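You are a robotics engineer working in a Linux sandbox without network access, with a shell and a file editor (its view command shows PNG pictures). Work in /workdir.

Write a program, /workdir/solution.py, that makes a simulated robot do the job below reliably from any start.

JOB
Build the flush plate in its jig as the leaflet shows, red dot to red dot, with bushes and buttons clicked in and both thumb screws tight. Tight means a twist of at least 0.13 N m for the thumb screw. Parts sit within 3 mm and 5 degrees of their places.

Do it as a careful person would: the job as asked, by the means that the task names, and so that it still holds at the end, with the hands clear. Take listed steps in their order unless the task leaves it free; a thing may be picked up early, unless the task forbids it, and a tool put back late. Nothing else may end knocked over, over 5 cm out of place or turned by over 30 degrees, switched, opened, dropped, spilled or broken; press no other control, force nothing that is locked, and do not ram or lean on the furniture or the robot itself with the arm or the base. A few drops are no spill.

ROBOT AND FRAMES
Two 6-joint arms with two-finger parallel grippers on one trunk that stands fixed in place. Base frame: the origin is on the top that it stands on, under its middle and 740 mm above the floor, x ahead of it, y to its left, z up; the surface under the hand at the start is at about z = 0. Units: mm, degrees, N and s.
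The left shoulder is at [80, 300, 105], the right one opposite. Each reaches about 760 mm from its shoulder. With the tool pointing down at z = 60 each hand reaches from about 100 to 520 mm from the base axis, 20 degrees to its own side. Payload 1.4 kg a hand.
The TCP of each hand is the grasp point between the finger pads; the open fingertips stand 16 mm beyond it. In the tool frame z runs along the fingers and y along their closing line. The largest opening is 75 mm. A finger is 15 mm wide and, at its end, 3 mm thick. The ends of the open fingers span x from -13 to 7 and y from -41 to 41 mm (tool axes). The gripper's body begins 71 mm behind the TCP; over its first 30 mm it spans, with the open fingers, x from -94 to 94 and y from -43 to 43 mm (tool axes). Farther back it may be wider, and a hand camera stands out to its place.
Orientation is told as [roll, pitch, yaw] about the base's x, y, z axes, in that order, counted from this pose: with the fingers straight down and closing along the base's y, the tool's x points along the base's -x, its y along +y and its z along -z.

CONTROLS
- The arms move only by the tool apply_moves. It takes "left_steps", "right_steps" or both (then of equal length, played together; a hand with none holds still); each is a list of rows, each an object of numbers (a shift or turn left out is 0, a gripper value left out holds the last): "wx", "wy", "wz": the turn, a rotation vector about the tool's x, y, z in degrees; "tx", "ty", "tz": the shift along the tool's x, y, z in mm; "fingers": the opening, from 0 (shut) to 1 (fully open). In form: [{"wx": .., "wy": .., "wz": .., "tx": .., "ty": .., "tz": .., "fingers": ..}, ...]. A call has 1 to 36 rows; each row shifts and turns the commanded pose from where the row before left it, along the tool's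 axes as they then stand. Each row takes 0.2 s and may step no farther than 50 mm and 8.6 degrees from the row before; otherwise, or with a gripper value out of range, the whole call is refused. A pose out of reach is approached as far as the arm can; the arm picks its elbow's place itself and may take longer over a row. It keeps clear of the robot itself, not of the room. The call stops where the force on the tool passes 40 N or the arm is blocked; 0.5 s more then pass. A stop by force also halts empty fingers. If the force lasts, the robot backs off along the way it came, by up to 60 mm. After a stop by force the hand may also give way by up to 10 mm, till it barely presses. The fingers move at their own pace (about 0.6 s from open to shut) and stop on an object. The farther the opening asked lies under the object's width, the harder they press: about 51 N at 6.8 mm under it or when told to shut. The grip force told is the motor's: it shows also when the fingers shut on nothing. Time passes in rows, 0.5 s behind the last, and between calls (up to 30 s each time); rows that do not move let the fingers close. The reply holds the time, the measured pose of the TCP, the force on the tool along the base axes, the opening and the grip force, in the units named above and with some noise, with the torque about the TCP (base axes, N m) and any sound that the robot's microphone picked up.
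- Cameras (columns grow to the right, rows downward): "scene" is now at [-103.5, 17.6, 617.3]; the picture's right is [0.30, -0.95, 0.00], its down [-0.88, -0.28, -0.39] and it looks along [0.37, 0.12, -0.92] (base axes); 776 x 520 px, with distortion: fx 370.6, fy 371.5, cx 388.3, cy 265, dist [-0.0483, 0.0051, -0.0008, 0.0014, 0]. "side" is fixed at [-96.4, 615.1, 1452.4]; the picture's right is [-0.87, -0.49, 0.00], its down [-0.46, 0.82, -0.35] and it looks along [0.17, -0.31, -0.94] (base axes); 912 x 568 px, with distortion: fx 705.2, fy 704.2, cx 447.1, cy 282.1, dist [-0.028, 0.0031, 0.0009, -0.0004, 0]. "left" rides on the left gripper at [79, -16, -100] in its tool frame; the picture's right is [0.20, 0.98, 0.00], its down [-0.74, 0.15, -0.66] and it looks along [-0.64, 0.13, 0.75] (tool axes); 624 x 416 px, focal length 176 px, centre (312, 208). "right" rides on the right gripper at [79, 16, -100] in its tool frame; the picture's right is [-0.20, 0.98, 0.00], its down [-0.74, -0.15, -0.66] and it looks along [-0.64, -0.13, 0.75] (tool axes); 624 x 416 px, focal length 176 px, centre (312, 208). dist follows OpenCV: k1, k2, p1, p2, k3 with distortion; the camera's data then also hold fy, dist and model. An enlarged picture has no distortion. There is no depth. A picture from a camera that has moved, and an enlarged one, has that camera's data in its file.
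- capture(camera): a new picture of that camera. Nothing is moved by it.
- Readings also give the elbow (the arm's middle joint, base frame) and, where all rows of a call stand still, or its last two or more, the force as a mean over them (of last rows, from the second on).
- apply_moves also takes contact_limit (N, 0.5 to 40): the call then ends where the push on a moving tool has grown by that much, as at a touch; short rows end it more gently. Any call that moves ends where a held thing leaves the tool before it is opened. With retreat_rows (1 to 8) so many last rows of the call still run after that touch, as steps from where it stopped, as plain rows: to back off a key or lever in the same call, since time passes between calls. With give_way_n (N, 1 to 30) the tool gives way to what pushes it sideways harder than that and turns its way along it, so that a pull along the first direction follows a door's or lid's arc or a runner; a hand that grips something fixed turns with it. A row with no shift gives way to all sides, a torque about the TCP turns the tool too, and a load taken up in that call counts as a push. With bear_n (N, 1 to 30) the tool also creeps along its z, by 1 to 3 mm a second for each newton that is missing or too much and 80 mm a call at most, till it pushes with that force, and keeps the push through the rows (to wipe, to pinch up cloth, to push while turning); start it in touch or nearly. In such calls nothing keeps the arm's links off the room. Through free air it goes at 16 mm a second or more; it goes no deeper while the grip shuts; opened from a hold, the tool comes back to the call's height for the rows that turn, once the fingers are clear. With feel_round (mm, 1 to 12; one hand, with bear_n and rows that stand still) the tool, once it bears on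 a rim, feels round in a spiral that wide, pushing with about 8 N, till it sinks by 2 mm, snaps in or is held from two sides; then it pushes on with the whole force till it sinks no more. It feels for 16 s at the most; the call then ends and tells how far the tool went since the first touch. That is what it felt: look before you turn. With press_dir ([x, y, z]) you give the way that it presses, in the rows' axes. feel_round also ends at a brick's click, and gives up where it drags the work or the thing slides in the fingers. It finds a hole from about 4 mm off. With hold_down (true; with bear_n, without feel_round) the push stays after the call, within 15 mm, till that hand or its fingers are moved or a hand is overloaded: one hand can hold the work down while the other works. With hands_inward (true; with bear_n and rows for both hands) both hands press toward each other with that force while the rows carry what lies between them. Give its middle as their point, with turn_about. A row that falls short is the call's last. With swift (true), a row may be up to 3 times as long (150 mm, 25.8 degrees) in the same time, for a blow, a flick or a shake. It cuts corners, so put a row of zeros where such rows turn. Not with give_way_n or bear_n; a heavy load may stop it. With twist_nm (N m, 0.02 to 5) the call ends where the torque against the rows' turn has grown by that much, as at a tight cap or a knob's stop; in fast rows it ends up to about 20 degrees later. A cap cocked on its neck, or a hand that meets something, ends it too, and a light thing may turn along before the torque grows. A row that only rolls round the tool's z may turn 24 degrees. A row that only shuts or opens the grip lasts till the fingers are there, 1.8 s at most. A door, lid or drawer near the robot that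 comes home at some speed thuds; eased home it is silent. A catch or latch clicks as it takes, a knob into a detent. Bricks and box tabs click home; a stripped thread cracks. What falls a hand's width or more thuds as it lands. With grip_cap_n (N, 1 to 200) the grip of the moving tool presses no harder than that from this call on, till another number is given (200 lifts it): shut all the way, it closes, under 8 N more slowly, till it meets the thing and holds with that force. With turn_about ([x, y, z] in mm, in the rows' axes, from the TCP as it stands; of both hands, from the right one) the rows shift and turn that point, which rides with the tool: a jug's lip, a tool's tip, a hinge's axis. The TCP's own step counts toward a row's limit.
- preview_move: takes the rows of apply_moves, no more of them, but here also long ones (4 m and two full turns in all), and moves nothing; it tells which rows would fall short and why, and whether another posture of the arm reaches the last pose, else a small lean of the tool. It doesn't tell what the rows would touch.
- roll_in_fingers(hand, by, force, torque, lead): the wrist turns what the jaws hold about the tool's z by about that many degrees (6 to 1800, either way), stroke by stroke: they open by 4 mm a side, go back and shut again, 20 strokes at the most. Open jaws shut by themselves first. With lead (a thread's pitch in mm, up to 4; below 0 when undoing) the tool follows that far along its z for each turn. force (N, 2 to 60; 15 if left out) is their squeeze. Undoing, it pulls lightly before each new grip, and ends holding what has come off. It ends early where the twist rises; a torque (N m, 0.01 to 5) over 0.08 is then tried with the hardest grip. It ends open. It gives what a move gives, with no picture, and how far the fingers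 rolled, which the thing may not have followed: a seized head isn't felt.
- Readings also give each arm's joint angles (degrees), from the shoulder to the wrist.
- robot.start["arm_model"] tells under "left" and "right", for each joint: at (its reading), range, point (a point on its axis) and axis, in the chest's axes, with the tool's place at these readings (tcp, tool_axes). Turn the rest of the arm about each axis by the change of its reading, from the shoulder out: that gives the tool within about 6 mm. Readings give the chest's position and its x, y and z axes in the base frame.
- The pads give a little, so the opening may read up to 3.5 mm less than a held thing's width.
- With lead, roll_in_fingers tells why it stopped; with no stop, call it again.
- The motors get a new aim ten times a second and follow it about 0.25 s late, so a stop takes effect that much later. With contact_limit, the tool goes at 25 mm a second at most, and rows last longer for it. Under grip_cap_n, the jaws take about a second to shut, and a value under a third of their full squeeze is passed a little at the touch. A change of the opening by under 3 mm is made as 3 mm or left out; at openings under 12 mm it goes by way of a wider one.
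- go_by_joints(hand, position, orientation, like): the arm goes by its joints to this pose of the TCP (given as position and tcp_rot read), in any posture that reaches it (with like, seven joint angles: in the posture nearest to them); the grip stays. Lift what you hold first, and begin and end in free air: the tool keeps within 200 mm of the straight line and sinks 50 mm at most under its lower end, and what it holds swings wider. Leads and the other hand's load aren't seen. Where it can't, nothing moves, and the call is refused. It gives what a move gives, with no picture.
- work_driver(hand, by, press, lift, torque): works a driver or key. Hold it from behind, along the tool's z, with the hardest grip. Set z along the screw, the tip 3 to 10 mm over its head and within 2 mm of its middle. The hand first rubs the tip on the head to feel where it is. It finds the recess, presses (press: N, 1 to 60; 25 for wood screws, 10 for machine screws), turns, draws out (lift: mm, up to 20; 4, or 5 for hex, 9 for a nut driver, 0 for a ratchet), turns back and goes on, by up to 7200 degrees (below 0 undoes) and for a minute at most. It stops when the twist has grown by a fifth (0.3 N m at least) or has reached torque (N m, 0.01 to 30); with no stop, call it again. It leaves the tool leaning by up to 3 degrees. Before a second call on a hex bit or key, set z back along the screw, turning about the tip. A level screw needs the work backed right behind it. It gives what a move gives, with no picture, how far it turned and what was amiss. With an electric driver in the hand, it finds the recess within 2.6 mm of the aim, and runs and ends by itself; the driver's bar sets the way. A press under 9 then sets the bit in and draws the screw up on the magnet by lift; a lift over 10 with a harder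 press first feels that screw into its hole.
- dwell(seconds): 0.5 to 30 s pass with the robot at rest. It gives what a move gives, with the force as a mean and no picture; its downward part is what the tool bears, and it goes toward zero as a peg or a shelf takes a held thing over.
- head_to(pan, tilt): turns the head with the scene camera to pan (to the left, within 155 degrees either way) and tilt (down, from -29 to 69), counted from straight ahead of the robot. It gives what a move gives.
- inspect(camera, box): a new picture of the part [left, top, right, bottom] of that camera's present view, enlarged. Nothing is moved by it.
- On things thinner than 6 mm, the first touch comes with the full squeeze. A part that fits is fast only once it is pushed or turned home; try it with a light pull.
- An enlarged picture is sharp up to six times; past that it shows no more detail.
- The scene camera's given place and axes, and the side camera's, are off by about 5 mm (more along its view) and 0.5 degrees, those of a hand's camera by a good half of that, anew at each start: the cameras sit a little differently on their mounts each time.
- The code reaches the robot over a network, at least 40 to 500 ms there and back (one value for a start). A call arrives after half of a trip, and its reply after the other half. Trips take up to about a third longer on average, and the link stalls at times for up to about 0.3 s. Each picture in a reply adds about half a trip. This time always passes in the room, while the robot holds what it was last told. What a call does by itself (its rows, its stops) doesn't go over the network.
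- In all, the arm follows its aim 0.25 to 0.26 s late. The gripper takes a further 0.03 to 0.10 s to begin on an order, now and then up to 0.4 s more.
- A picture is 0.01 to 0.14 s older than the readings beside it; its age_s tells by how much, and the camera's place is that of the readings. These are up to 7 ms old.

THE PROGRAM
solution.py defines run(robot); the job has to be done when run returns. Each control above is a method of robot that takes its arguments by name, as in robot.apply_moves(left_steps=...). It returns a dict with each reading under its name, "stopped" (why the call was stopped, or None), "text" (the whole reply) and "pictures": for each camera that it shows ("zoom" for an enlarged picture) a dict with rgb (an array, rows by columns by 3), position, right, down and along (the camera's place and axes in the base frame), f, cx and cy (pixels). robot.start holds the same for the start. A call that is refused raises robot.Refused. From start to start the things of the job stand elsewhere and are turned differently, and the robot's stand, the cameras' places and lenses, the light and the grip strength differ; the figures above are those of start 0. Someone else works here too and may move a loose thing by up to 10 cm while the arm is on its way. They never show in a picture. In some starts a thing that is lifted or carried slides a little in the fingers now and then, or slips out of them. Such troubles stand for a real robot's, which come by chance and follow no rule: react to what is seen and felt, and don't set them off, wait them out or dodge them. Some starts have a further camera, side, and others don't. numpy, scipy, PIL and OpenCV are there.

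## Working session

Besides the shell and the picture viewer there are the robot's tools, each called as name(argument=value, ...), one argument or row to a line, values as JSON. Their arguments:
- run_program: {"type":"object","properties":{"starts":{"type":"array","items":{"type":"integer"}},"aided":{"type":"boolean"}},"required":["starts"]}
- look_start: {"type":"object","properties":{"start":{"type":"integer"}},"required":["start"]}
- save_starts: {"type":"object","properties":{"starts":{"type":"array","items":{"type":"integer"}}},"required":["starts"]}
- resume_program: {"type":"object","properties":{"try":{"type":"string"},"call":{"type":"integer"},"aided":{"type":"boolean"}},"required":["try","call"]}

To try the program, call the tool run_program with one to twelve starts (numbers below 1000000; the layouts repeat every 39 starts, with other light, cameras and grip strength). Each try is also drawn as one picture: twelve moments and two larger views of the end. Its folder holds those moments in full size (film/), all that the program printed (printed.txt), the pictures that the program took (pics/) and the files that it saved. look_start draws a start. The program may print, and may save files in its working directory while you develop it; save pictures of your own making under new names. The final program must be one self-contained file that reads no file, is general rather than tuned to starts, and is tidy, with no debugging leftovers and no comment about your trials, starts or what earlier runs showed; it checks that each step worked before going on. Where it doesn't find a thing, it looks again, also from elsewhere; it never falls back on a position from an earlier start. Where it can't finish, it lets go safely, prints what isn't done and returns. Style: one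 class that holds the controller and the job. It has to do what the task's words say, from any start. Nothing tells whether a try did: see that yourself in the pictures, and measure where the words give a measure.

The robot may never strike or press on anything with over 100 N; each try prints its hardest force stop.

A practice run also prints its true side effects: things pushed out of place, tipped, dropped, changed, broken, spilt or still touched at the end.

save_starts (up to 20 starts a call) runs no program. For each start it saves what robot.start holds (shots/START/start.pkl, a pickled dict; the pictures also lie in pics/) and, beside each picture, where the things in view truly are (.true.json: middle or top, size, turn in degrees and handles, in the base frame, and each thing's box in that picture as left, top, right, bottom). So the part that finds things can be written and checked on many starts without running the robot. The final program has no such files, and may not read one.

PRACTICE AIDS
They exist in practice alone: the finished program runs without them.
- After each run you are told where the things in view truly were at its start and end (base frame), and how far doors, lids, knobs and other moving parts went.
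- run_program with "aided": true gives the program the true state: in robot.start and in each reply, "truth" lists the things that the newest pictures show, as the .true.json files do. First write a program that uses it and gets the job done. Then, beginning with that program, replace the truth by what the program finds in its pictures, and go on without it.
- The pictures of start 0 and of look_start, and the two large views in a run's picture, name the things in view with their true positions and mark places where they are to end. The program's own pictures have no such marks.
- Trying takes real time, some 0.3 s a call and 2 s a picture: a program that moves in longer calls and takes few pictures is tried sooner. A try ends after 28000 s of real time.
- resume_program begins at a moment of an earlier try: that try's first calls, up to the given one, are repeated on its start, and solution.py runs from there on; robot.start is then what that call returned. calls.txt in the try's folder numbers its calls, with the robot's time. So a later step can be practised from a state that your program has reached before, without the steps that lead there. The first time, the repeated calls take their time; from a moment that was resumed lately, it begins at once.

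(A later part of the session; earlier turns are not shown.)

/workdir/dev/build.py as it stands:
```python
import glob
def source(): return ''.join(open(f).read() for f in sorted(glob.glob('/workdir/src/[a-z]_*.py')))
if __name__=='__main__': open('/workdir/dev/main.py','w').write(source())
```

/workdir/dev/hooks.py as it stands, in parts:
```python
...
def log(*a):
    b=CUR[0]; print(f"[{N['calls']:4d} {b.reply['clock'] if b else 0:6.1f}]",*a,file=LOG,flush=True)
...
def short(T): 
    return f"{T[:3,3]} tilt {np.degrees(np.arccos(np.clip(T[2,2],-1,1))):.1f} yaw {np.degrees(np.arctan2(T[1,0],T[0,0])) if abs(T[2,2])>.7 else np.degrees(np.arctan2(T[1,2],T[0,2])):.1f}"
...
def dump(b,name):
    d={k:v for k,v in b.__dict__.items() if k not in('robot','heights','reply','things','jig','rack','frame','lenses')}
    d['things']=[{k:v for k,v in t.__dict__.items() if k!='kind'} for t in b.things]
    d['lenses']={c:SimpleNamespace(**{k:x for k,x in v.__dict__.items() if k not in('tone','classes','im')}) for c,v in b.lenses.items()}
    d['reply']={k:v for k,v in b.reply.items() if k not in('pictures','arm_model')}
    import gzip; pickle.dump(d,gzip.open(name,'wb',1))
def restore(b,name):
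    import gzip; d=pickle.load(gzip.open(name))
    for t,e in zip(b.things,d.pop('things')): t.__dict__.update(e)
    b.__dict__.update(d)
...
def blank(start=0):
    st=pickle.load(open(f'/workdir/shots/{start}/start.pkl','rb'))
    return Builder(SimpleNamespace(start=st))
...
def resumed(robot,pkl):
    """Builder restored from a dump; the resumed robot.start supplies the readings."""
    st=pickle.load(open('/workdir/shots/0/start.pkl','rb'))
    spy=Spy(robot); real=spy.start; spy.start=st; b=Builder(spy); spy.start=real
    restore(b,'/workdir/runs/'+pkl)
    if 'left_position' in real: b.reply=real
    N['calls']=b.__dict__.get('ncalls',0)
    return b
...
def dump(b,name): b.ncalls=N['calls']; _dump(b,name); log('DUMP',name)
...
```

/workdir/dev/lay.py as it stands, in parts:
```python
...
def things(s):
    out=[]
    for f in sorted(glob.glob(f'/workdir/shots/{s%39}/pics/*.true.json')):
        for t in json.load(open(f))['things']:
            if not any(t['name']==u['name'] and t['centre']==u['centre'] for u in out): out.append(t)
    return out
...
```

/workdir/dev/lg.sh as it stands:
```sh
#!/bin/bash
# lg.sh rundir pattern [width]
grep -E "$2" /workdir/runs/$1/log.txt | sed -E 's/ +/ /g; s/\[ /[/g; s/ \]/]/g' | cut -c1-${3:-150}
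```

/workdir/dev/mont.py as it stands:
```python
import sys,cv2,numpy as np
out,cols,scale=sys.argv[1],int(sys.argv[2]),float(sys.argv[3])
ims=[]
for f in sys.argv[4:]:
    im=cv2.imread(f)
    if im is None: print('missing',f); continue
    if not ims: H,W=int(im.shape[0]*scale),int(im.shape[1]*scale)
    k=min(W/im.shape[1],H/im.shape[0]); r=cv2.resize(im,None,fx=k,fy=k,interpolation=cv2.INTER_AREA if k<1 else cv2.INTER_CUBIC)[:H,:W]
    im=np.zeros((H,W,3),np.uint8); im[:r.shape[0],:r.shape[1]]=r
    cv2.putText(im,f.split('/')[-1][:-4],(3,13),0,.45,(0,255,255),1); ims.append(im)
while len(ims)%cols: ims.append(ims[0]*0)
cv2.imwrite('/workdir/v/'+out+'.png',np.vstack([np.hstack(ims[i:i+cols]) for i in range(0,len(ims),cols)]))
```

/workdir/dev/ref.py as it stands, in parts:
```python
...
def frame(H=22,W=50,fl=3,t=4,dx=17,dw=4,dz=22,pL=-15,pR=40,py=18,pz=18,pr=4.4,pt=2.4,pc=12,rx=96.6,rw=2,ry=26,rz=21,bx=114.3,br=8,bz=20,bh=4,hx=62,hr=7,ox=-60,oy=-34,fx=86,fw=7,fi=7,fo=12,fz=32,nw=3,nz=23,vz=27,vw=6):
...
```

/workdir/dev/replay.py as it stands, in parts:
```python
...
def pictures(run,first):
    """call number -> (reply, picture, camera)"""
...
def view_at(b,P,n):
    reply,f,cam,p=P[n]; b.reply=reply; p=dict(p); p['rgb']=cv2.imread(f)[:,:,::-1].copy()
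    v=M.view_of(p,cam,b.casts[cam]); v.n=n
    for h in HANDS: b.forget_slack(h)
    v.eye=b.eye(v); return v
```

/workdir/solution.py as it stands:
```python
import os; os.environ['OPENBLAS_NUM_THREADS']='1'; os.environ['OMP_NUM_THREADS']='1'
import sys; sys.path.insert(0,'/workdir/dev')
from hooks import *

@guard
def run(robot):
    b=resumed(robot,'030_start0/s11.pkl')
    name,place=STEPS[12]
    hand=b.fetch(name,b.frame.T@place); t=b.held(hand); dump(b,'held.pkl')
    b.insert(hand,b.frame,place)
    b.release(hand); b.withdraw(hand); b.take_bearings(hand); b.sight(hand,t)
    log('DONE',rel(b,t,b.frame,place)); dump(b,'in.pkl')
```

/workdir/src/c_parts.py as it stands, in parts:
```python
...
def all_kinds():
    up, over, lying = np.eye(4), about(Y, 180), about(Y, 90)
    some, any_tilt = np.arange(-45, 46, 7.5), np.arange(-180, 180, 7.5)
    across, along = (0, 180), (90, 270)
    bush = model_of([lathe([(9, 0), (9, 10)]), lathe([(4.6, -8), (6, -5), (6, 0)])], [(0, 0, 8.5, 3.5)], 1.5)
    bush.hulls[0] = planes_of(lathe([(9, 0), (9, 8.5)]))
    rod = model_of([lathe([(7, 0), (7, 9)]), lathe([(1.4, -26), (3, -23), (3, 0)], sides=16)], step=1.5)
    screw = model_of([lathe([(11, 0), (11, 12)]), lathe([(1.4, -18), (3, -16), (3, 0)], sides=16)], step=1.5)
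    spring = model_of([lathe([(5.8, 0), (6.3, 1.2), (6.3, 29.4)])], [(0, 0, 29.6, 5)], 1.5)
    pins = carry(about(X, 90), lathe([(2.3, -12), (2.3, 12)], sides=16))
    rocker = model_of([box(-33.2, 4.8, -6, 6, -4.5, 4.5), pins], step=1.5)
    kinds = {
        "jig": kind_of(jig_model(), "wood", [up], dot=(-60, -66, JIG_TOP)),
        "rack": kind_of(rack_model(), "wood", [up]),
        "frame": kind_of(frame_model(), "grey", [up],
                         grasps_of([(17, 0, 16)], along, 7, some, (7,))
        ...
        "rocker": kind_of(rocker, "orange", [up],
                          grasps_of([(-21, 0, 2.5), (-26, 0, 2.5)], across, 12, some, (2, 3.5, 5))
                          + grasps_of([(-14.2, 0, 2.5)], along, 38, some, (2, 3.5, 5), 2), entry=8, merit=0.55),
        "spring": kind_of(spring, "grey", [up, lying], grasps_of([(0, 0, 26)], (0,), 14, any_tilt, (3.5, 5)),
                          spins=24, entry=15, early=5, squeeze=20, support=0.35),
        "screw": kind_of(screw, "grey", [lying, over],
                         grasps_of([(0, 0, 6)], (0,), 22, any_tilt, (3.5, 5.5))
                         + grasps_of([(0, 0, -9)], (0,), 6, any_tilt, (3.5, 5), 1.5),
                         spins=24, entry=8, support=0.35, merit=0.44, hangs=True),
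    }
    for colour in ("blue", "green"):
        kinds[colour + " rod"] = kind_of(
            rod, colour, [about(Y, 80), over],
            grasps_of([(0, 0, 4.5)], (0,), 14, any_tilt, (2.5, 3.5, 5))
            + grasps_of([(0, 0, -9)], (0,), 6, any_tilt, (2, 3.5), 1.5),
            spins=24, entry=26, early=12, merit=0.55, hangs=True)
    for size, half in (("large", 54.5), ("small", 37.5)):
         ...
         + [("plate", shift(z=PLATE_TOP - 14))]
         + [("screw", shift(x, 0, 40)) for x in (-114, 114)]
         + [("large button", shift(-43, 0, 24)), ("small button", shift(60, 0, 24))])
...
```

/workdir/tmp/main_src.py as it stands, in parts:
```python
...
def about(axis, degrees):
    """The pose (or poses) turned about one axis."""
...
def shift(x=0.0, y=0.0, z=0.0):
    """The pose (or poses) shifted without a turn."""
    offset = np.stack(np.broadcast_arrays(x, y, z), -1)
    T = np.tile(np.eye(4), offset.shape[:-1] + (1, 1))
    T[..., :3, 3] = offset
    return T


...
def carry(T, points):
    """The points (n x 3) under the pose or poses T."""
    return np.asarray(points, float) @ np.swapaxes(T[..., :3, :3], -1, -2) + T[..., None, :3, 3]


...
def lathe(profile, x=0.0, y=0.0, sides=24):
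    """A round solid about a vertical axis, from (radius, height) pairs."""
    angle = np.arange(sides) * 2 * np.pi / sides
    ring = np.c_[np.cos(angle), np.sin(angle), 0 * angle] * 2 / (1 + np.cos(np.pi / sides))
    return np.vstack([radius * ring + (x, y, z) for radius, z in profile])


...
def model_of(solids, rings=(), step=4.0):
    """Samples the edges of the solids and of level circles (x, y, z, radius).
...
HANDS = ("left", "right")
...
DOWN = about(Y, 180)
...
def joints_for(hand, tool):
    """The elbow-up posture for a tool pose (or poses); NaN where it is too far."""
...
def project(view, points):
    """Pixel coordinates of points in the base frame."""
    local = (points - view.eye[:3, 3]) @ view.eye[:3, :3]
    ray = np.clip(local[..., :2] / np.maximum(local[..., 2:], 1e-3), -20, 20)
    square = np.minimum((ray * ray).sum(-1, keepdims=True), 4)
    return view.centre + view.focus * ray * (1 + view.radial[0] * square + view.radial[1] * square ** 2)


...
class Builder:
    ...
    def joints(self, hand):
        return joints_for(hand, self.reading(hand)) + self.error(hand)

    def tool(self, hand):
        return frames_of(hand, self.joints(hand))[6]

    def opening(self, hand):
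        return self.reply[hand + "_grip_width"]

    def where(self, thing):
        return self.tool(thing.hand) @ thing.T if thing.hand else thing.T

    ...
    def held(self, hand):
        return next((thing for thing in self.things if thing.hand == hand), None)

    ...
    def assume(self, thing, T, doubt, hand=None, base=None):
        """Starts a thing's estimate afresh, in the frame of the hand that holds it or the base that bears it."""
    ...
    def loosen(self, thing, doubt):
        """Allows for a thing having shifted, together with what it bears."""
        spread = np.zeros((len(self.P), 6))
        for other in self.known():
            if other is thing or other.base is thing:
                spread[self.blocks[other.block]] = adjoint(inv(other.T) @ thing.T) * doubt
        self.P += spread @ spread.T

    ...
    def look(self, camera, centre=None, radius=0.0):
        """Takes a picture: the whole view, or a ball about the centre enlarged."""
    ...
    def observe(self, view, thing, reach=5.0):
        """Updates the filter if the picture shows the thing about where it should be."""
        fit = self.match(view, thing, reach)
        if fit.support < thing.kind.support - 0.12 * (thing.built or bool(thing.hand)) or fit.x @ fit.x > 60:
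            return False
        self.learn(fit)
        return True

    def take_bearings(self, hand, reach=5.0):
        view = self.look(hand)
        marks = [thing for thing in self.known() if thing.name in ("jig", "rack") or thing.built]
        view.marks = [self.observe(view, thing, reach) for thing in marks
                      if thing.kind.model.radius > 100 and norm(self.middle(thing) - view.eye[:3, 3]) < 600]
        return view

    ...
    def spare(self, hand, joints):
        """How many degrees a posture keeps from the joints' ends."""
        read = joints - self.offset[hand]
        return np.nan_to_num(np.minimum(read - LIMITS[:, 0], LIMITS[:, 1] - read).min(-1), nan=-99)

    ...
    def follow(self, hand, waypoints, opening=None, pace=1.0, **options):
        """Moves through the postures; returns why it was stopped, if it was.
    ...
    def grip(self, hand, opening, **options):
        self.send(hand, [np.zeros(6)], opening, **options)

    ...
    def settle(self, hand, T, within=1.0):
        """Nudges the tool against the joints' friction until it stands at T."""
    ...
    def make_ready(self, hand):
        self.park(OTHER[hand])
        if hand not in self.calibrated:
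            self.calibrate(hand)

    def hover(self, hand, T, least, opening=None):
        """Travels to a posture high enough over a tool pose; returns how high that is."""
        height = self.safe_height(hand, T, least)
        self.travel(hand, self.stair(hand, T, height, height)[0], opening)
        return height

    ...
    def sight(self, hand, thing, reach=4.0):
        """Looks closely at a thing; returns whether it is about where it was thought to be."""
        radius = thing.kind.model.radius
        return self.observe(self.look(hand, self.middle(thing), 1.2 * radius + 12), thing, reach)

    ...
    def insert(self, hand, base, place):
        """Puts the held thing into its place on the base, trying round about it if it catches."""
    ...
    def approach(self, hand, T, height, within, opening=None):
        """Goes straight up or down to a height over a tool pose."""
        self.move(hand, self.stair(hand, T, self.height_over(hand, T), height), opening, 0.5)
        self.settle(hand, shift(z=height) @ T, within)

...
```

```bash
cd /workdir; sed -i 's/shift(x, 0, 40))/shift(x, 0, 36))/; s/spins=24, entry=8, support=0.35/spins=24, entry=12, early=4, support=0.35/' src/c_parts.py
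cd tmp; python - <<'E'
import sys; sys.path.insert(0,'/workdir/dev')
from hooks import *
b=blank(); restore(b,'/workdir/runs/031_start0/in.pkl')
for t in b.things[-4:]: print(t.name,None if t.T is None else short(t.T))
for h in HANDS:
  for x in(-114,114):
    P=b.frame.T@shift(x,0,42)@about(Z,np.arange(0,360,45))@DOWN@shift(0,0,-10)
    print(h,x,joints_for(h,P)[:,:5][0].round(),joints_for(h,P)[:,5].round(),b.spare(h,joints_for(h,P)).round())
E
sed -n '/^\[ 484/,/^\[ 494/p' /workdir/runs/031_start0/log.txt | grep apply | sed -E 's/ +/ /g; s/\[ /[/g; s/ \]/]/g' | cut -c1-190
```

```text
screw [ 207.1 -334.2   10.8] tilt 93.8 yaw -85.9
screw [297.7 288.2  55.3] tilt 1.1 yaw 44.6
large button [470.7  33.3  -0.5] tilt 0.6 yaw 86.3
small button [453.6 -79.6  -0.5] tilt 0.5 yaw 93.4
left -114 [-13.  -5. 122.  63.  -0.] [ -77.  -37.    2.   40.   82.  129. -177. -124.] [ 21.  21.  21.  21.  20.  -5. -65. -12.]
left 114 [-50.  22.  91.  67.  -0.] [ -40.   -0.   40.   82.  129.  180. -129.  -83.] [ 16.  15.  16.  19.  -5. -56. -17.  19.]
right -114 [67. nan nan nan -0.] [-157. -110.  -65.  -22.   20.   63.  107.  155.] [-99. -99. -99. -99. -99. -99. -99. -99.]
right 114 [54. 28. 82. 70. -0.] [-144.  -97.  -53.  -11.   29.   72.  117.  166.] [-28.  13.   7.   2.   3.  10.   3. -46.]
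[485 664.5] apply l 14 -> [125.1 451. 167.7] F [0.6 1.9 4.3] w 19.5 0.0 
[486 668.5] apply r 11 f=75 -> [181.8 -269.7 69.8] F [0.2 -2.1 -0.5] w 74.8 0.0 
[489 671.5] apply r 5 f=46 -> [174.3 -271.9 40.4] F [2.7 -0.8 0.1] w 46.8 0.1 
[491 673.9] apply r 6 {'contact_limit': 12} -> [174.2 -271.4 16.1] F [-0.6 -0.3 1.3] w 46.8 0.0 
[492 676.2] apply r 1 {'grip_cap_n': 30} f=0 -> [173.8 -271.4 15.6] F [-2. 2.2 1.2] w 20.6 30.2 
[493 677.9] apply r 5 -> [174.1 -271.1 38.3] F [0.7 -0.5 -2.] w 20.6 29.8 
```

```bash
cd /workdir; cat dev/head.txt > solution.py; cat >> solution.py <<'E'

@guard
def run(robot):
    b=resumed(robot,'031_start0/in.pkl')
    t=b.things[-3]; t.built=True; hand='left'
    b.make_ready(hand)
    T=shift(*t.T[:3,3])@about(Z,-13)@DOWN@shift(0,0,-3-FINGER_TIP)
    b.hover(hand,T,40,FULL_OPENING); b.take_bearings(hand); b.sight(hand,t)
    T=shift(*t.T[:3,3])@about(Z,-13)@DOWN@shift(0,0,-3-FINGER_TIP)
    b.approach(hand,T,14,2,36); b.sight(hand,t)
    T=shift(*t.T[:3,3])@about(Z,-13)@DOWN@shift(0,0,-3-FINGER_TIP)
    b.approach(hand,T,0,1)
    dump(b,'at.pkl')
    for k in range(5):
        b.reply=b.robot.roll_in_fingers(hand=hand,by=720,lead=1,torque=0.2)
        txt=b.reply['text']
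        log('ROLL',[l for l in txt.split('\n') if not l.startswith(('right','chest','head','left_el'))])
        b.loosen(t,(.3,.3,2,1,1,1)); b.sight(hand,t)
        log('TRUTH',[u for u in (N['truth'] if isinstance(N['truth'],list) else N['truth']['things']) if 'screw' in u['name']])
E
```

```text
(no output)
```

resume_program(
  try="031_start0",
  call=507,
  aided=true,
)

```text
start 0: the program ran to its end; ended at 834 s after 18 calls; force stops 0; side effects: fp frame is still touched; fp screw0 is still touched; picture: runs/032_start0/film.png
truly, at the start (base frame, mm): back frame middle [219.0, 504.0, 16.0], turned 118.0 degrees; face plate middle [494.0, 569.0, 7.0], turned 56.0 degrees; blue push rod middle [393.0, -145.0, 5.0], turned 85.0 degrees; rocker middle [54.0, -149.0, 5.0], turned -70.0 degrees; green push rod middle [213.0, -129.0, 21.0], turned 71.0 degrees; rocker middle [574.0, -177.0, 5.0], turned 170.0 degrees; spring middle [289.0, -40.0, 45.0], turned -90.0 degrees; spring middle [289.0, -80.0, 45.0], turned -90.0 degrees; spring middle [289.0, -120.0, 45.0], turned -90.0 degrees; spring middle [289.0, -160.0, 45.0], turned -90.0 degrees; guide bush middle [422.0, 271.0, 9.0], turned -48.0 degrees; thumb screw middle [169.0, -257.0, 11.0], turned 120.0 degrees; large button middle [467.0, 41.0, 8.0], turned -93.0 degrees; guide bush middle [356.0, -215.0, 9.0], turned 65.0 degrees; thumb screw middle [211.0, -327.0, 11.0], turned 93.0 degrees; small button middle [450.0, -74.0, 8.0], turned 94.0 degrees
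truly, at the end (base frame, mm): back frame middle [295.0, 181.0, 36.0], turned -90.0 degrees; face plate middle [295.0, 181.0, 43.0], turned -90.0 degrees; blue push rod middle [296.0, 242.0, 25.0], turned 133.0 degrees; rocker middle [295.0, 109.0, 49.0], turned -90.0 degrees; green push rod middle [294.0, 118.0, 27.0], turned 129.0 degrees; rocker middle [295.0, 252.0, 46.0], turned 90.0 degrees; spring middle [277.0, 194.0, 39.0], turned -89.0 degrees; spring middle [314.0, 194.0, 39.0], turned -75.0 degrees; spring middle [277.0, 140.0, 40.0], turned -60.0 degrees; spring middle [313.0, 140.0, 39.0], turned -119.0 degrees; guide bush middle [295.0, 242.0, 24.0], turned -37.0 degrees; thumb screw middle [296.0, 295.0, 51.0], turned -145.0 degrees; large button middle [467.0, 41.0, 8.0], turned -93.0 degrees; guide bush middle [295.0, 118.0, 27.0], turned 63.0 degrees; thumb screw middle [216.0, -325.0, 11.0], turned 3.0 degrees; small button middle [450.0, -74.0, 8.0], turned 94.0 degrees
cpu 3 calls 525
```

```bash
cd /workdir; dev/lg.sh 032_start0 "ROLL|TRUTH|DUMP|see . screw" 900 | head -60
```

```text
[511 706.8] see l screw OK sup 0.50 seen 1.00 chi 12.5 d [-0.8 0.1 -3.1 -0.3 -0.1 0.7] [297.4 287.9 53.4] tilt 0.9 yaw 45.3
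[513 709.1] see l screw OK sup 0.46 seen 1.00 chi 3.4 d [-0.6 0.8 -0.4 0.1 -0.4 0.3] [297.4 288. 53.3] tilt 0.7 yaw 45.6
[515 711.2] DUMP at.pkl
[516 775.3] ROLL ['clock: 775.3', 'left_position: [297.5, 284.9, 64.4]', 'left_tcp_rot: [-0.1, -0.5, -130.4]', 'left_force: [-1.0, 0.2, -0.2]', 'left_mean force: [-1.18, 1.09, -0.74]', 'left_moment: [-0.07, -0.03, 0.0]', 'left_grip_width: 75.0', 'left_grip_force: 0.1', 'left_joint angles: [12.8, -10.8, 0.0, 128.1, 63.0, 89.7, -117.7]', 'fingers rolled: 92.0', 'strokes: 4']
[517 775.3] see l screw OK sup 0.42 seen 0.96 chi 4.2 d [-2.5 0.8 -4.5 0.9 1.6 -0.5] [297.3 287.9 51.3] tilt 1.5 yaw 45.2
[517 775.3] TRUTH [{'name': 'thumb screw', 'centre': [295.0, 294.0, 51.0], 'size': [22.0, 22.0, 30.0], 'yaw': 145.0, 'tilt': 0, 'foot_top_z': [36.0, 66.0]}, {'name': 'thumb screw', 'centre': [216.0, -325.0, 11.0], 'size': [22.0, 22.0, 30.0], 'yaw': 3.0, 'tilt': 90, 'foot_top_z': [-2.0, 24.0]}]
[518 827.2] ROLL ['clock: 827.2', 'left_position: [290.0, 273.9, 65.4]', 'left_tcp_rot: [-1.2, -0.4, -133.6]', 'left_force: [-0.3, 0.6, 0.7]', 'left_mean force: [-0.01, -0.5, 0.7]', 'left_moment: [0.08, -0.05, 0.1]', 'left_grip_width: 12.9', 'left_grip_force: 11.4', 'left_joint angles: [16.3, -11.4, 0.0, 128.4, 64.3, 90.2, -117.4]', 'fingers rolled: 0.0', 'strokes: 0', 'stopped: the grip shut on nothing']
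[519 827.2] see l screw OK sup 0.41 seen 0.94 chi 3.7 d [0.8 -0.5 1.1 -1.4 0.7 1.7] [297.4 287.9 51.9] tilt 2.5 yaw 46.7
[519 827.2] TRUTH [{'name': 'thumb screw', 'centre': [296.0, 294.0, 51.0], 'size': [22.0, 22.0, 30.0], 'yaw': 155.0, 'tilt': 0, 'foot_top_z': [36.0, 66.0]}, {'name': 'thumb screw', 'centre': [216.0, -325.0, 11.0], 'size': [22.0, 22.0, 30.0], 'yaw': 3.0, 'tilt': 90, 'foot_top_z': [-2.0, 24.0]}]
[520 829.7] ROLL ['clock: 829.7', 'left_position: [290.8, 272.8, 66.2]', 'left_tcp_rot: [-0.7, 0.5, -129.1]', 'left_force: [-0.5, 0.2, 0.5]', 'left_mean force: [-0.2, 0.05, 0.07]', 'left_moment: [-0.01, -0.09, 0.35]', 'left_grip_width: 8.2', 'left_grip_force: 19.9', 'left_joint angles: [17.3, -11.3, 0.0, 128.3, 63.4, 90.7, -111.8]', 'fingers rolled: 0.0', 'strokes: 0', 'stopped: the jaws are shut, and hold nothing']
[521 829.7] see l screw OK sup 0.28 seen 0.94 chi 0.4 d [0.5 0.2 0.7 0.3 -0.3 -0.2] [297.4 288. 52.4] tilt 2.2 yaw 46.5
[521 829.7] TRUTH [{'name': 'thumb screw', 'centre': [296.0, 294.0, 51.0], 'size': [22.0, 22.0, 30.0], 'yaw': 174.0, 'tilt': 1, 'foot_top_z': [36.0, 66.0]}, {'name': 'thumb screw', 'centre': [216.0, -325.0, 11.0], 'size': [22.0, 22.0, 30.0], 'yaw': 3.0, 'tilt': 90, 'foot_top_z': [-2.0, 24.0]}]
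[522 831.4] ROLL ['clock: 831.4', 'left_position: [294.0, 271.7, 66.2]', 'left_tcp_rot: [0.8, 1.4, -123.2]', 'left_force: [0.5, -0.8, -1.1]', 'left_mean force: [0.38, -1.73, -0.36]', 'left_moment: [0.37, 0.01, 0.22]', 'left_grip_width: 0.0', 'left_grip_force: 30.2', 'left_joint angles: [18.2, -11.0, 0.0, 128.2, 61.7, 91.2, -105.0]', 'fingers rolled: 0.0', 'strokes: 0', 'stopped: the grip shut on nothing']
[523 831.4] see l screw OK sup 0.81 seen 0.57 chi 28.1 d [-3.6 -2.5 -10.1 -0.1 -0.6 -0.5] [297.2 287.3 44.4] tilt 0.9 yaw 46.4
[523 831.4] TRUTH [{'name': 'thumb screw', 'centre': [296.0, 295.0, 51.0], 'size': [22.0, 22.0, 30.0], 'yaw': -146.0, 'tilt': 1, 'foot_top_z': [36.0, 67.0]}, {'name': 'thumb screw', 'centre': [216.0, -325.0, 11.0], 'size': [22.0, 22.0, 30.0], 'yaw': 3.0, 'tilt': 90, 'foot_top_z': [-2.0, 24.0]}]
[524 833.9] ROLL ['clock: 833.9', 'left_position: [294.0, 271.3, 66.2]', 'left_tcp_rot: [0.7, 1.7, -123.2]', 'left_force: [-0.7, -0.1, -1.3]', 'left_mean force: [0.35, -0.39, -0.84]', 'left_moment: [0.28, -0.04, 0.15]', 'left_grip_width: 0.0', 'left_grip_force: 29.1', 'left_joint angles: [18.5, -10.9, 0.0, 128.2, 61.6, 91.5, -104.7]', 'fingers rolled: 0.0', 'strokes: 0', 'stopped: the jaws are shut, and hold nothing']
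[525 833.9] see l screw OK sup 0.82 seen 0.60 chi 0.5 d [-0.4 -0.4 -0.4 0.1 -0.1 0.] [297.2 287.2 44.1] tilt 0.7 yaw 46.5
[525 833.9] TRUTH [{'name': 'thumb screw', 'centre': [296.0, 295.0, 51.0], 'size': [22.0, 22.0, 30.0], 'yaw': -146.0, 'tilt': 1, 'foot_top_z': [36.0, 66.0]}, {'name': 'thumb screw', 'centre': [216.0, -325.0, 11.0], 'size': [22.0, 22.0, 30.0], 'yaw': 3.0, 'tilt': 90, 'foot_top_z': [-2.0, 24.0]}]
```

```bash
cd /workdir; dev/lg.sh 032_start0 "apply|roll_" 330 | head -20; cat runs/032_start0/calls.txt | tail -14; ls runs/032_start0 runs/032_start0/film; python dev/mont.py out 3 0.8 runs/032_start0/o/{0511,0513,0517,0519,0521,0523}.jpg
```

```text
[508 697.4] apply r 25 -> [203.6 -409.1 173.3] F [2.5 0.4 1.3] w 30.6 0.0 
[509 703.5] apply l 13 f=75 -> [295.1 292.3 115.4] F [-2.9 0.8 -2.3] w 75.0 0.0 
[512 706.8] apply l 4 f=36 -> [294.9 293.4 85.4] F [0.4 1.1 1.5] w 36.0 0.0 
[514 709.1] apply l 1 -> [296. 294. 70.8] F [-0.1 0.7 2.4] w 36.0 0.0 
[515 710.3] apply l 1 -> [294.8 293.2 70.6] F [2.8 -0.5 0.5] w 36.0 0.2 
[516 711.2] roll_ l 0 {'by': 720, 'lead': 1, 'torque': 0.2} -> [297.5 284.9 64.4] F [-1. 0.2 -0.2] w 75.0 0.1 {'fingers rolled': 92.0, 'strokes': 4}
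[518 775.3] roll_ l 0 {'by': 720, 'lead': 1, 'torque': 0.2} -> [290. 273.9 65.4] F [-0.3 0.6 0.7] w 12.9 11.4 the grip shut on nothing {'fingers rolled': 0.0, 'strokes': 0}
[520 827.2] roll_ l 0 {'by': 720, 'lead': 1, 'torque': 0.2} -> [290.8 272.8 66.2] F [-0.5 0.2 0.5] w 8.2 19.9 the jaws are shut, and hold nothing {'fingers rolled': 0.0, 'strokes': 0}
[522 829.7] roll_ l 0 {'by': 720, 'lead': 1, 'torque': 0.2} -> [294. 271.7 66.2] F [0.5 -0.8 -1.1] w 0.0 30.2 the grip shut on nothing {'fingers rolled': 0.0, 'strokes': 0}
[524 831.4] roll_ l 0 {'by': 720, 'lead': 1, 'torque': 0.2} -> [294. 271.3 66.2] F [-0.7 -0.1 -1.3] w 0.0 29.1 the jaws are shut, and hold nothing {'fingers rolled': 0.0, 'strokes': 0}
512 709.1 s apply_moves
513 709.3 s inspect
514 710.3 s apply_moves
515 711.2 s apply_moves
516 775.3 s roll_in_fingers
517 775.5 s inspect
518 827.2 s roll_in_fingers
519 827.4 s inspect
520 829.7 s roll_in_fingers
521 830.0 s inspect
522 831.4 s roll_in_fingers
523 831.6 s inspect
524 833.9 s roll_in_fingers
525 834.1 s inspect
runs/032_start0:
at.pkl
calls.txt
film
film.png
log.txt
main_src.py
o
pics
printed.txt
rec.pkl
solution.py

runs/032_start0/film:
00_664s.png
01_664s.png
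02_703s.png
03_703s.png
04_703s.png
05_775s.png
06_775s.png
07_827s.png
08_827s.png
09_827s.png
10_834s.png
11_834s.png
```

View /workdir/v/out.png

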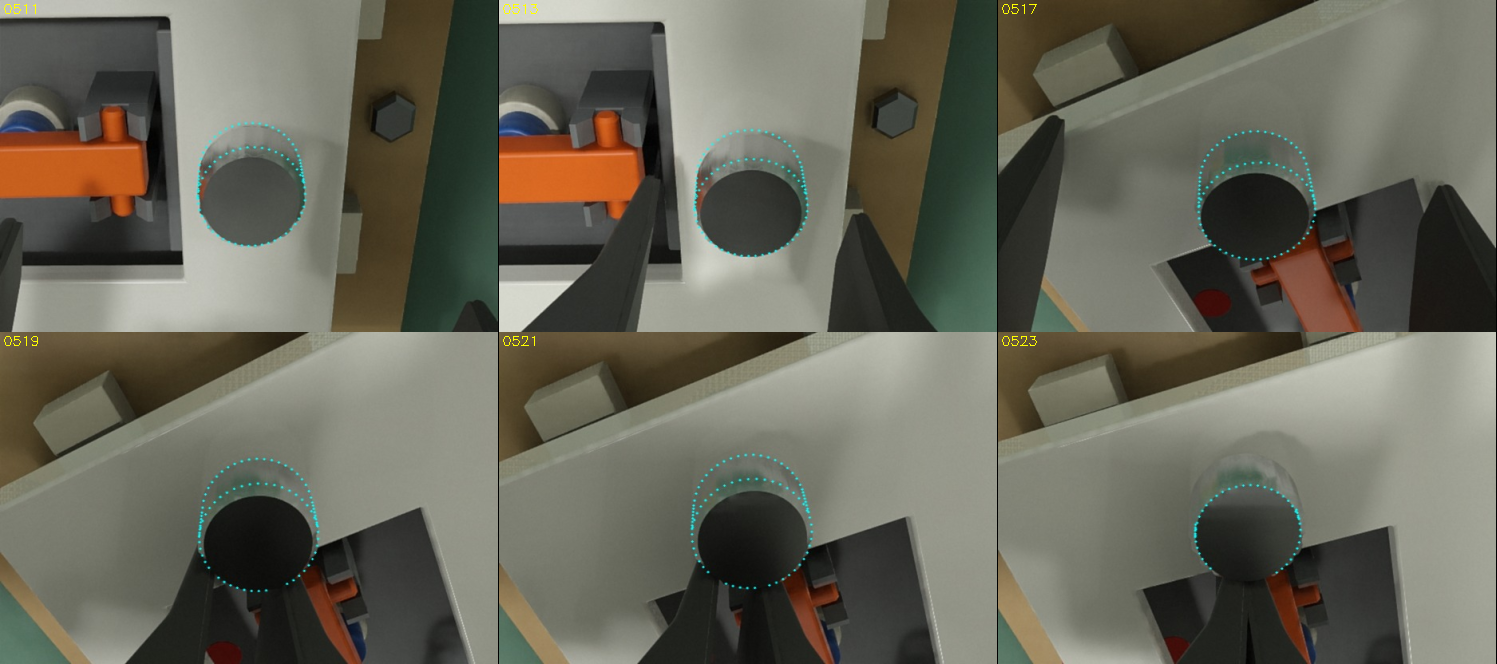

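```bash
cd /workdir; cat > tmp/sc.py <<'E'
import os; os.chdir('/workdir/tmp')
import sys; sys.path.insert(0,'/workdir/dev')
from replay import *
out=[]
def crop(v,T,rings,k=4,mid=6):
    im=cv2.resize(v.im,None,fx=k,fy=k,interpolation=cv2.INTER_CUBIC); im=cv2.convertScaleAbs(im,alpha=1.4)
    for r,z,c in rings:
        for u in project(v,carry(T,lathe([(r,z)],sides=40))): cv2.circle(im,tuple(np.round((u+.5)*k).astype(int)),2,c,-1)
    c=np.round(project(v,carry(T,[(0,0,mid)]))[0]*k).astype(int); im=cv2.copyMakeBorder(im,500,500,500,500,0); out.append(im[c[1]+100:c[1]+900,c[0]+170:c[0]+830])
R=((11,0,(0,0,255)),(11,12,(0,0,255)),(10,12,(0,255,255)),(3,-18,(0,0,255)))
b=blank(); restore(b,'/workdir/runs/032_start0/at.pkl'); P=pictures('032_start0',507)
plate=b.things[13]
v=view_at(b,P,513); im=v.im.copy(); b.observe(v,plate); b.observe(v,b.frame); v.im=im; v.eye=b.eye(v); crop(v,b.frame.T@shift(-114,0,36),R)
restore(b,'/workdir/runs/031_start0/held.pkl'); P=pictures('031_start0',484)
v=view_at(b,P,494); t=[t for t in b.things if t.hand][0]; crop(v,b.where(t),R,mid=0)
cv2.imwrite('/workdir/v/out.png',np.hstack(out))
E
python tmp/sc.py; cut -c1-150 tmp/log.txt
```

```text
[   0  709.1] see l plate  OK sup 0.88 seen 0.63 chi 16.4 d [-0.6  0.1  1.4  0.7 -0.3  0.1] [295.4 173.8  34.5] tilt 0.4 yaw -90.8
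[   0  709.1] see l frame  OK sup 0.70 seen 0.30 chi 12.5 d [ 0.8  0.2 -0.2  0.1  0.1 -0.1] [295.9 174.4  18.1] tilt 0.1 yaw -90.7
```

View /workdir/v/out.png

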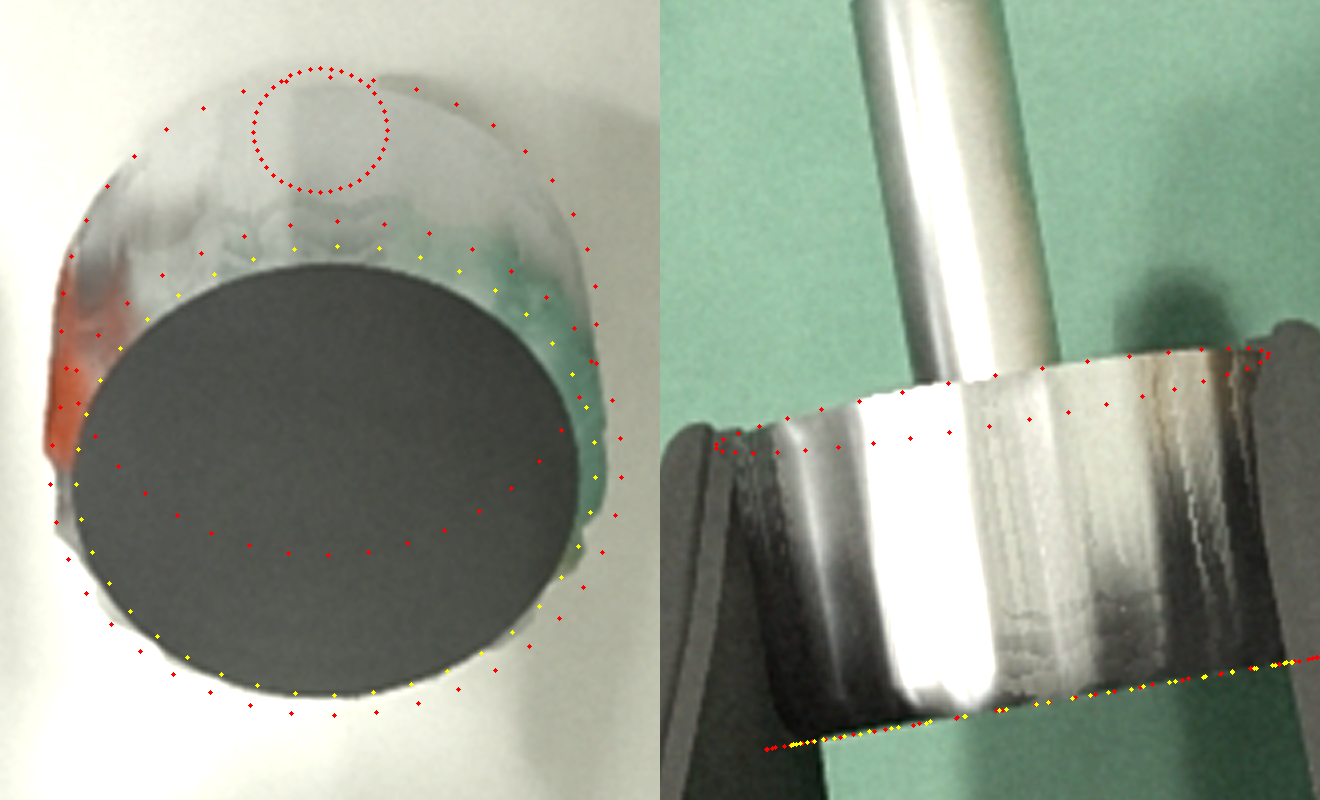

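```bash
cd /workdir; python - <<'E'
p='src/c_parts.py'; s=open(p).read()
s=s.replace("screw = model_of([lathe([(11, 0), (11, 12)]), lathe([(1.4, -18), (3, -16), (3, 0)], sides=16)], step=1.5)",
"""screw = model_of([lathe([(11, 0), (11, 10.4), (10.6, 11.3), (9.8, 12)]),
                      lathe([(1.4, -18), (3, -16), (3, 0)], sides=16)], step=1.5)""")
open(p,'w').write(s)
E
cat dev/head.txt > solution.py; cat >> solution.py <<'E'

def truth(): return [(u['centre'],u['yaw'],u['foot_top_z']) for u in (N['truth'] if isinstance(N['truth'],list) else N['truth']['things']) if 'screw' in u['name'] and u['tilt']<30]
@guard
def run(robot):
    b=resumed(robot,'032_start0/at.pkl')
    t=b.things[-3]; hand='left'
    b.assume(t,shift(-114,0,36),(.3,.3,.5,1,1,1),base=b.frame)
    headings=np.arange(360,0,-5)+180
    P=b.frame.T@shift(-114,0,33)@about(Z,headings)@DOWN@shift(0,0,-FINGER_TIP)
    q=joints_for(hand,P); ok=b.spare(hand,q)>6
    order=np.argsort(-q[ok,5]); q=q[ok][order]; P=P[ok][order]; log('RANGE',q[0],q[-1],len(q))
    i=np.abs(q[:,5]-b.joints(hand)[5]).argmin()
    b.follow(hand,q[i::-1],34)
    for k in range(14):
        b.settle(hand,P[0],1.2)
        b.grip(hand,0,grip_cap_n=15)
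        s=b.follow(hand,q,twist_nm=0.15)
        log('STROKE',k,s,'J6',b.joints(hand)[5].round(1),'lead',b.lead[hand].round(2).tolist(),'M',b.reply[hand+'_moment'],'miss',b.tool(hand)[:3,3]-P[-1,:3,3],b.reply.get('heard',''))
        b.grip(hand,32)
        b.look(hand,t.T[:3,3],30); log('TRUTH',truth())
        i=np.abs(q[:,5]-b.joints(hand)[5]).argmin()
        b.follow(hand,q[i::-1])
        dump(b,f'k{k}.pkl')
        if s: break
E
```

```text
(no output)
```

resume_program(
  try="032_start0",
  call=515,
  aided=true,
)

```text
start 0: the program ran to its end; ended at 1053 s after 93 calls; force stops 0; side effects: none; picture: runs/033_start0/film.png
truly, at the start (base frame, mm): back frame middle [219.0, 504.0, 16.0], turned 118.0 degrees; face plate middle [494.0, 569.0, 7.0], turned 56.0 degrees; blue push rod middle [393.0, -145.0, 5.0], turned 85.0 degrees; rocker middle [54.0, -149.0, 5.0], turned -70.0 degrees; green push rod middle [213.0, -129.0, 21.0], turned 71.0 degrees; rocker middle [574.0, -177.0, 5.0], turned 170.0 degrees; spring middle [289.0, -40.0, 45.0], turned -90.0 degrees; spring middle [289.0, -80.0, 45.0], turned -90.0 degrees; spring middle [289.0, -120.0, 45.0], turned -90.0 degrees; spring middle [289.0, -160.0, 45.0], turned -90.0 degrees; guide bush middle [422.0, 271.0, 9.0], turned -48.0 degrees; thumb screw middle [169.0, -257.0, 11.0], turned 120.0 degrees; large button middle [467.0, 41.0, 8.0], turned -93.0 degrees; guide bush middle [356.0, -215.0, 9.0], turned 65.0 degrees; thumb screw middle [211.0, -327.0, 11.0], turned 93.0 degrees; small button middle [450.0, -74.0, 8.0], turned 94.0 degrees
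truly, at the end (base frame, mm): back frame middle [295.0, 180.0, 34.0], turned -90.0 degrees; face plate middle [295.0, 180.0, 41.0], turned -90.0 degrees; blue push rod middle [295.0, 242.0, 24.0], turned 133.0 degrees; rocker middle [295.0, 108.0, 47.0], turned -90.0 degrees; green push rod middle [294.0, 118.0, 25.0], turned 128.0 degrees; rocker middle [295.0, 252.0, 46.0], turned 90.0 degrees; spring middle [277.0, 194.0, 37.0], turned -89.0 degrees; spring middle [313.0, 194.0, 37.0], turned -75.0 degrees; spring middle [277.0, 140.0, 37.0], turned -61.0 degrees; spring middle [313.0, 140.0, 37.0], turned -119.0 degrees; guide bush middle [295.0, 242.0, 23.0], turned -37.0 degrees; thumb screw middle [296.0, 294.0, 45.0], turned -145.0 degrees; large button middle [467.0, 41.0, 8.0], turned -93.0 degrees; guide bush middle [294.0, 118.0, 24.0], turned 63.0 degrees; thumb screw middle [216.0, -325.0, 11.0], turned 3.0 degrees; small button middle [450.0, -74.0, 8.0], turned 94.0 degrees
cpu 3 calls 608
```

```bash
cd /workdir; dev/lg.sh 033_start0 "STROKE|TRUTH|RANGE" 250 | head -60
```

```text
[515 711.2] RANGE [7.1 -10.5 127.8 62.6 -0.1 112.2] [-13.2 -8.9 126.5 62.3 -0.1 -102.5] 48
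[518 728.9] STROKE 0 None J6 -103.2 lead [0.16, -0.34, 0.2, 0.16, 0.34, 0.39] M [-0.03, -0.04, 0.04] miss [-0.3 -0.3 -0.5] 
[520 730.0] TRUTH [([294.0, 294.0, 50.0], 1.0, [35.0, 65.0])]
[526 753.1] STROKE 1 None J6 -102.3 lead [0.15, -0.15, -0.04, 0.3, -0.36, -0.54] M [-0.01, 0.0, 0.03] miss [-1. 2.2 -0.2] 
[528 754.2] TRUTH [([294.0, 293.0, 50.0], 125.0, [35.0, 65.0])]
[533 778.8] STROKE 2 None J6 -102.2 lead [-0.16, -0.06, -0.14, 0.52, -0.19, -0.64] M [-0.06, -0.05, 0.08] miss [-0.7 2.6 -0.5] 
[535 779.9] TRUTH [([295.0, 294.0, 49.0], -107.0, [34.0, 64.0])]
[540 804.1] STROKE 3 None J6 -102.2 lead [-0.15, -0.08, -0.09, 0.5, -0.68, -0.55] M [-0.01, -0.02, 0.09] miss [-0.5 2.5 -0.4] 
[542 805.2] TRUTH [([294.0, 293.0, 48.0], 19.0, [33.0, 63.0])]
[547 828.0] STROKE 4 None J6 -101.9 lead [-0.12, -0.39, 0.13, 0.22, 0.03, -0.88] M [0.02, 0.02, 0.08] miss [-1.3 1.1 -1.] 
[549 829.1] TRUTH [([294.0, 293.0, 48.0], 145.0, [33.0, 63.0])]
[553 852.6] STROKE 5 None J6 -102.1 lead [-0.05, -0.45, 0.2, 0.26, -0.22, -0.74] M [-0.03, 0.01, 0.04] miss [-0.4 2.1 -0.4] 
[555 853.7] TRUTH [([295.0, 294.0, 47.0], -88.0, [32.0, 62.0])]
[558 876.8] STROKE 6 None J6 -102.2 lead [-0.11, -0.23, 0.2, 0.3, -0.21, -0.58] M [-0.05, -0.09, 0.07] miss [0.1 2.6 0.4] 
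[560 878.2] TRUTH [([296.0, 294.0, 46.0], 36.0, [31.0, 61.0])]
[565 901.3] STROKE 7 None J6 -102.4 lead [-0.17, -0.36, 0.06, 0.31, -0.11, -0.42] M [0.02, -0.02, 0.09] miss [-0.8 1.7 -1.] 
[567 902.4] TRUTH [([294.0, 293.0, 46.0], 163.0, [31.0, 61.0])]
[572 925.0] STROKE 8 None J6 -102.3 lead [-0.26, -0.82, 0.43, 0.12, -0.14, -0.53] M [-0.02, -0.11, 0.05] miss [-0.2 1.3 -1.3] 
[574 926.0] TRUTH [([296.0, 294.0, 45.0], -70.0, [30.0, 60.0])]
[578 947.8] STROKE 9 None J6 -101.7 lead [-0.1, -0.78, 0.67, -0.16, -0.2, -1.09] M [0.01, -0.09, 0.13] miss [-0.3 1.7 0.1] 
[580 948.9] TRUTH [([296.0, 294.0, 45.0], -138.0, [30.0, 60.0])]
[585 972.9] STROKE 10 None J6 -101.4 lead [-0.13, -0.61, 0.57, 0.03, 0.3, -1.37] M [-0.11, 0.05, 0.06] miss [-0.2 1.3 0.2] 
[587 974.1] TRUTH [([296.0, 294.0, 45.0], -140.0, [30.0, 60.0])]
[591 996.4] STROKE 11 None J6 -101.5 lead [-0.04, -0.65, 0.55, -0.04, -0.15, -1.25] M [0.01, 0.03, 0.15] miss [-0.4 1.7 0.1] 
[593 997.5] TRUTH [([296.0, 294.0, 45.0], -142.0, [30.0, 60.0])]
[598 1020.1] STROKE 12 None J6 -101.9 lead [-0.16, -0.17, 0.03, 0.47, -0.18, -0.94] M [0.01, -0.05, 0.24] miss [-0.5 1.7 -0.4] 
[600 1021.0] TRUTH [([296.0, 294.0, 45.0], -143.0, [30.0, 60.0])]
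[605 1044.5] STROKE 13 None J6 -101.5 lead [0.25, -0.66, 0.43, 0.06, -0.42, -1.34] M [-0.06, -0.08, 0.15] miss [-0.8 0.3 -0.5] 
[607 1045.6] TRUTH [([296.0, 294.0, 45.0], -145.0, [30.0, 60.0])]
```

```bash
cd /workdir; cat dev/head.txt > solution.py; cat >> solution.py <<'E'

def truth(): return [(u['centre'],u['yaw'],u['foot_top_z']) for u in (N['truth'] if isinstance(N['truth'],list) else N['truth']['things']) if 'screw' in u['name'] and u['tilt']<30]
@guard
def run(robot):
    b=resumed(robot,'033_start0/k13.pkl')
    t=b.things[-3]; hand='left'
    headings=np.arange(360,0,-2.)+180
    P=b.frame.T@shift(-114,0,33)@about(Z,headings)@DOWN@shift(0,0,-FINGER_TIP)
    q=joints_for(hand,P); ok=b.spare(hand,q)>6
    order=np.argsort(-q[ok,5]); q=q[ok][order]; P=P[ok][order]
    for f in (15,20,25,30,40,60):
        b.follow(hand,[q[0]]); b.settle(hand,P[0],1.2)
        b.grip(hand,0,grip_cap_n=f); out=[]
        for k in range(1,16,2):
            s=b.follow(hand,q[k:k+1],pace=.5)
            out.append(f"{-b.lead[hand][5]:.1f}/{b.reply[hand+'_moment'][2]:.2f}"+(s or '')+b.reply.get('heard',''))
        log('STROKE',f,b.reply[hand+'_grip_force'],b.opening(hand),' '.join(out))
        b.grip(hand,32)
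        b.look(hand,t.T[:3,3],30); log('TRUTH',truth())
E
```

```text
(no output)
```

resume_program(
  try="033_start0",
  call=608,
  aided=true,
)

```text
start 0: the program ran to its end; ended at 1152 s after 77 calls; force stops 0; side effects: none; picture: runs/034_start0/film.png
truly, at the start (base frame, mm): back frame middle [219.0, 504.0, 16.0], turned 118.0 degrees; face plate middle [494.0, 569.0, 7.0], turned 56.0 degrees; blue push rod middle [393.0, -145.0, 5.0], turned 85.0 degrees; rocker middle [54.0, -149.0, 5.0], turned -70.0 degrees; green push rod middle [213.0, -129.0, 21.0], turned 71.0 degrees; rocker middle [574.0, -177.0, 5.0], turned 170.0 degrees; spring middle [289.0, -40.0, 45.0], turned -90.0 degrees; spring middle [289.0, -80.0, 45.0], turned -90.0 degrees; spring middle [289.0, -120.0, 45.0], turned -90.0 degrees; spring middle [289.0, -160.0, 45.0], turned -90.0 degrees; guide bush middle [422.0, 271.0, 9.0], turned -48.0 degrees; thumb screw middle [169.0, -257.0, 11.0], turned 120.0 degrees; large button middle [467.0, 41.0, 8.0], turned -93.0 degrees; guide bush middle [356.0, -215.0, 9.0], turned 65.0 degrees; thumb screw middle [211.0, -327.0, 11.0], turned 93.0 degrees; small button middle [450.0, -74.0, 8.0], turned 94.0 degrees
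truly, at the end (base frame, mm): back frame middle [295.0, 180.0, 34.0], turned -90.0 degrees; face plate middle [295.0, 180.0, 41.0], turned -90.0 degrees; blue push rod middle [295.0, 242.0, 24.0], turned 133.0 degrees; rocker middle [295.0, 108.0, 47.0], turned -91.0 degrees; green push rod middle [294.0, 118.0, 25.0], turned 127.0 degrees; rocker middle [295.0, 252.0, 46.0], turned 90.0 degrees; spring middle [277.0, 194.0, 37.0], turned -89.0 degrees; spring middle [313.0, 194.0, 37.0], turned -75.0 degrees; spring middle [277.0, 140.0, 37.0], turned -61.0 degrees; spring middle [313.0, 140.0, 37.0], turned -119.0 degrees; guide bush middle [295.0, 242.0, 23.0], turned -37.0 degrees; thumb screw middle [296.0, 294.0, 45.0], turned -155.0 degrees; large button middle [467.0, 41.0, 8.0], turned -93.0 degrees; guide bush middle [294.0, 118.0, 24.0], turned 62.0 degrees; thumb screw middle [216.0, -325.0, 11.0], turned 3.0 degrees; small button middle [450.0, -74.0, 8.0], turned 94.0 degrees
cpu 3 calls 685
```

```bash
cd /workdir; dev/lg.sh 034_start0 "STROKE|TRUTH|RANGE" 250 | head -60
```

```text
[618 1067.2] STROKE 15 13.4 20.8 1.6/0.07 1.3/0.09 0.8/0.13 1.4/0.14 1.5/0.13 1.6/0.12 1.4/0.10 1.0/0.15
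[620 1068.3] TRUTH [([296.0, 294.0, 45.0], -145.0, [30.0, 60.0])]
[632 1084.9] STROKE 20 17.8 20.8 0.8/0.14 1.1/0.11 0.8/0.11 1.7/0.13 1.5/0.17 1.3/0.18 1.1/0.11 0.7/0.16
[634 1086.0] TRUTH [([296.0, 294.0, 45.0], -146.0, [30.0, 60.0])]
[645 1101.7] STROKE 25 24.2 20.6 1.2/0.15 0.8/0.05 1.1/0.13 1.2/0.15 1.9/0.24 1.4/0.19 1.7/0.12 0.9/0.21
[647 1102.8] TRUTH [([296.0, 294.0, 45.0], -148.0, [30.0, 60.0])]
[658 1118.3] STROKE 30 26.5 20.6 1.6/0.15 1.2/0.25 0.9/0.11 1.6/0.17 1.7/0.22 2.2/0.20 1.8/0.17 1.5/0.15
[660 1119.4] TRUTH [([296.0, 294.0, 45.0], -149.0, [30.0, 60.0])]
[670 1134.1] STROKE 40 40.5 20.6 1.8/0.24 2.0/0.18 1.3/0.18 1.6/0.16 2.0/0.23 2.5/0.30 2.6/0.26 1.8/0.18
[672 1135.2] TRUTH [([296.0, 294.0, 45.0], -151.0, [30.0, 60.0])]
[683 1150.6] STROKE 60 51.0 20.4 2.1/0.28 1.8/0.30 1.5/0.30 1.0/0.13 1.5/0.18 2.2/0.26 2.5/0.32 2.5/0.36
[685 1151.5] TRUTH [([296.0, 294.0, 45.0], -155.0, [30.0, 60.0])]
```

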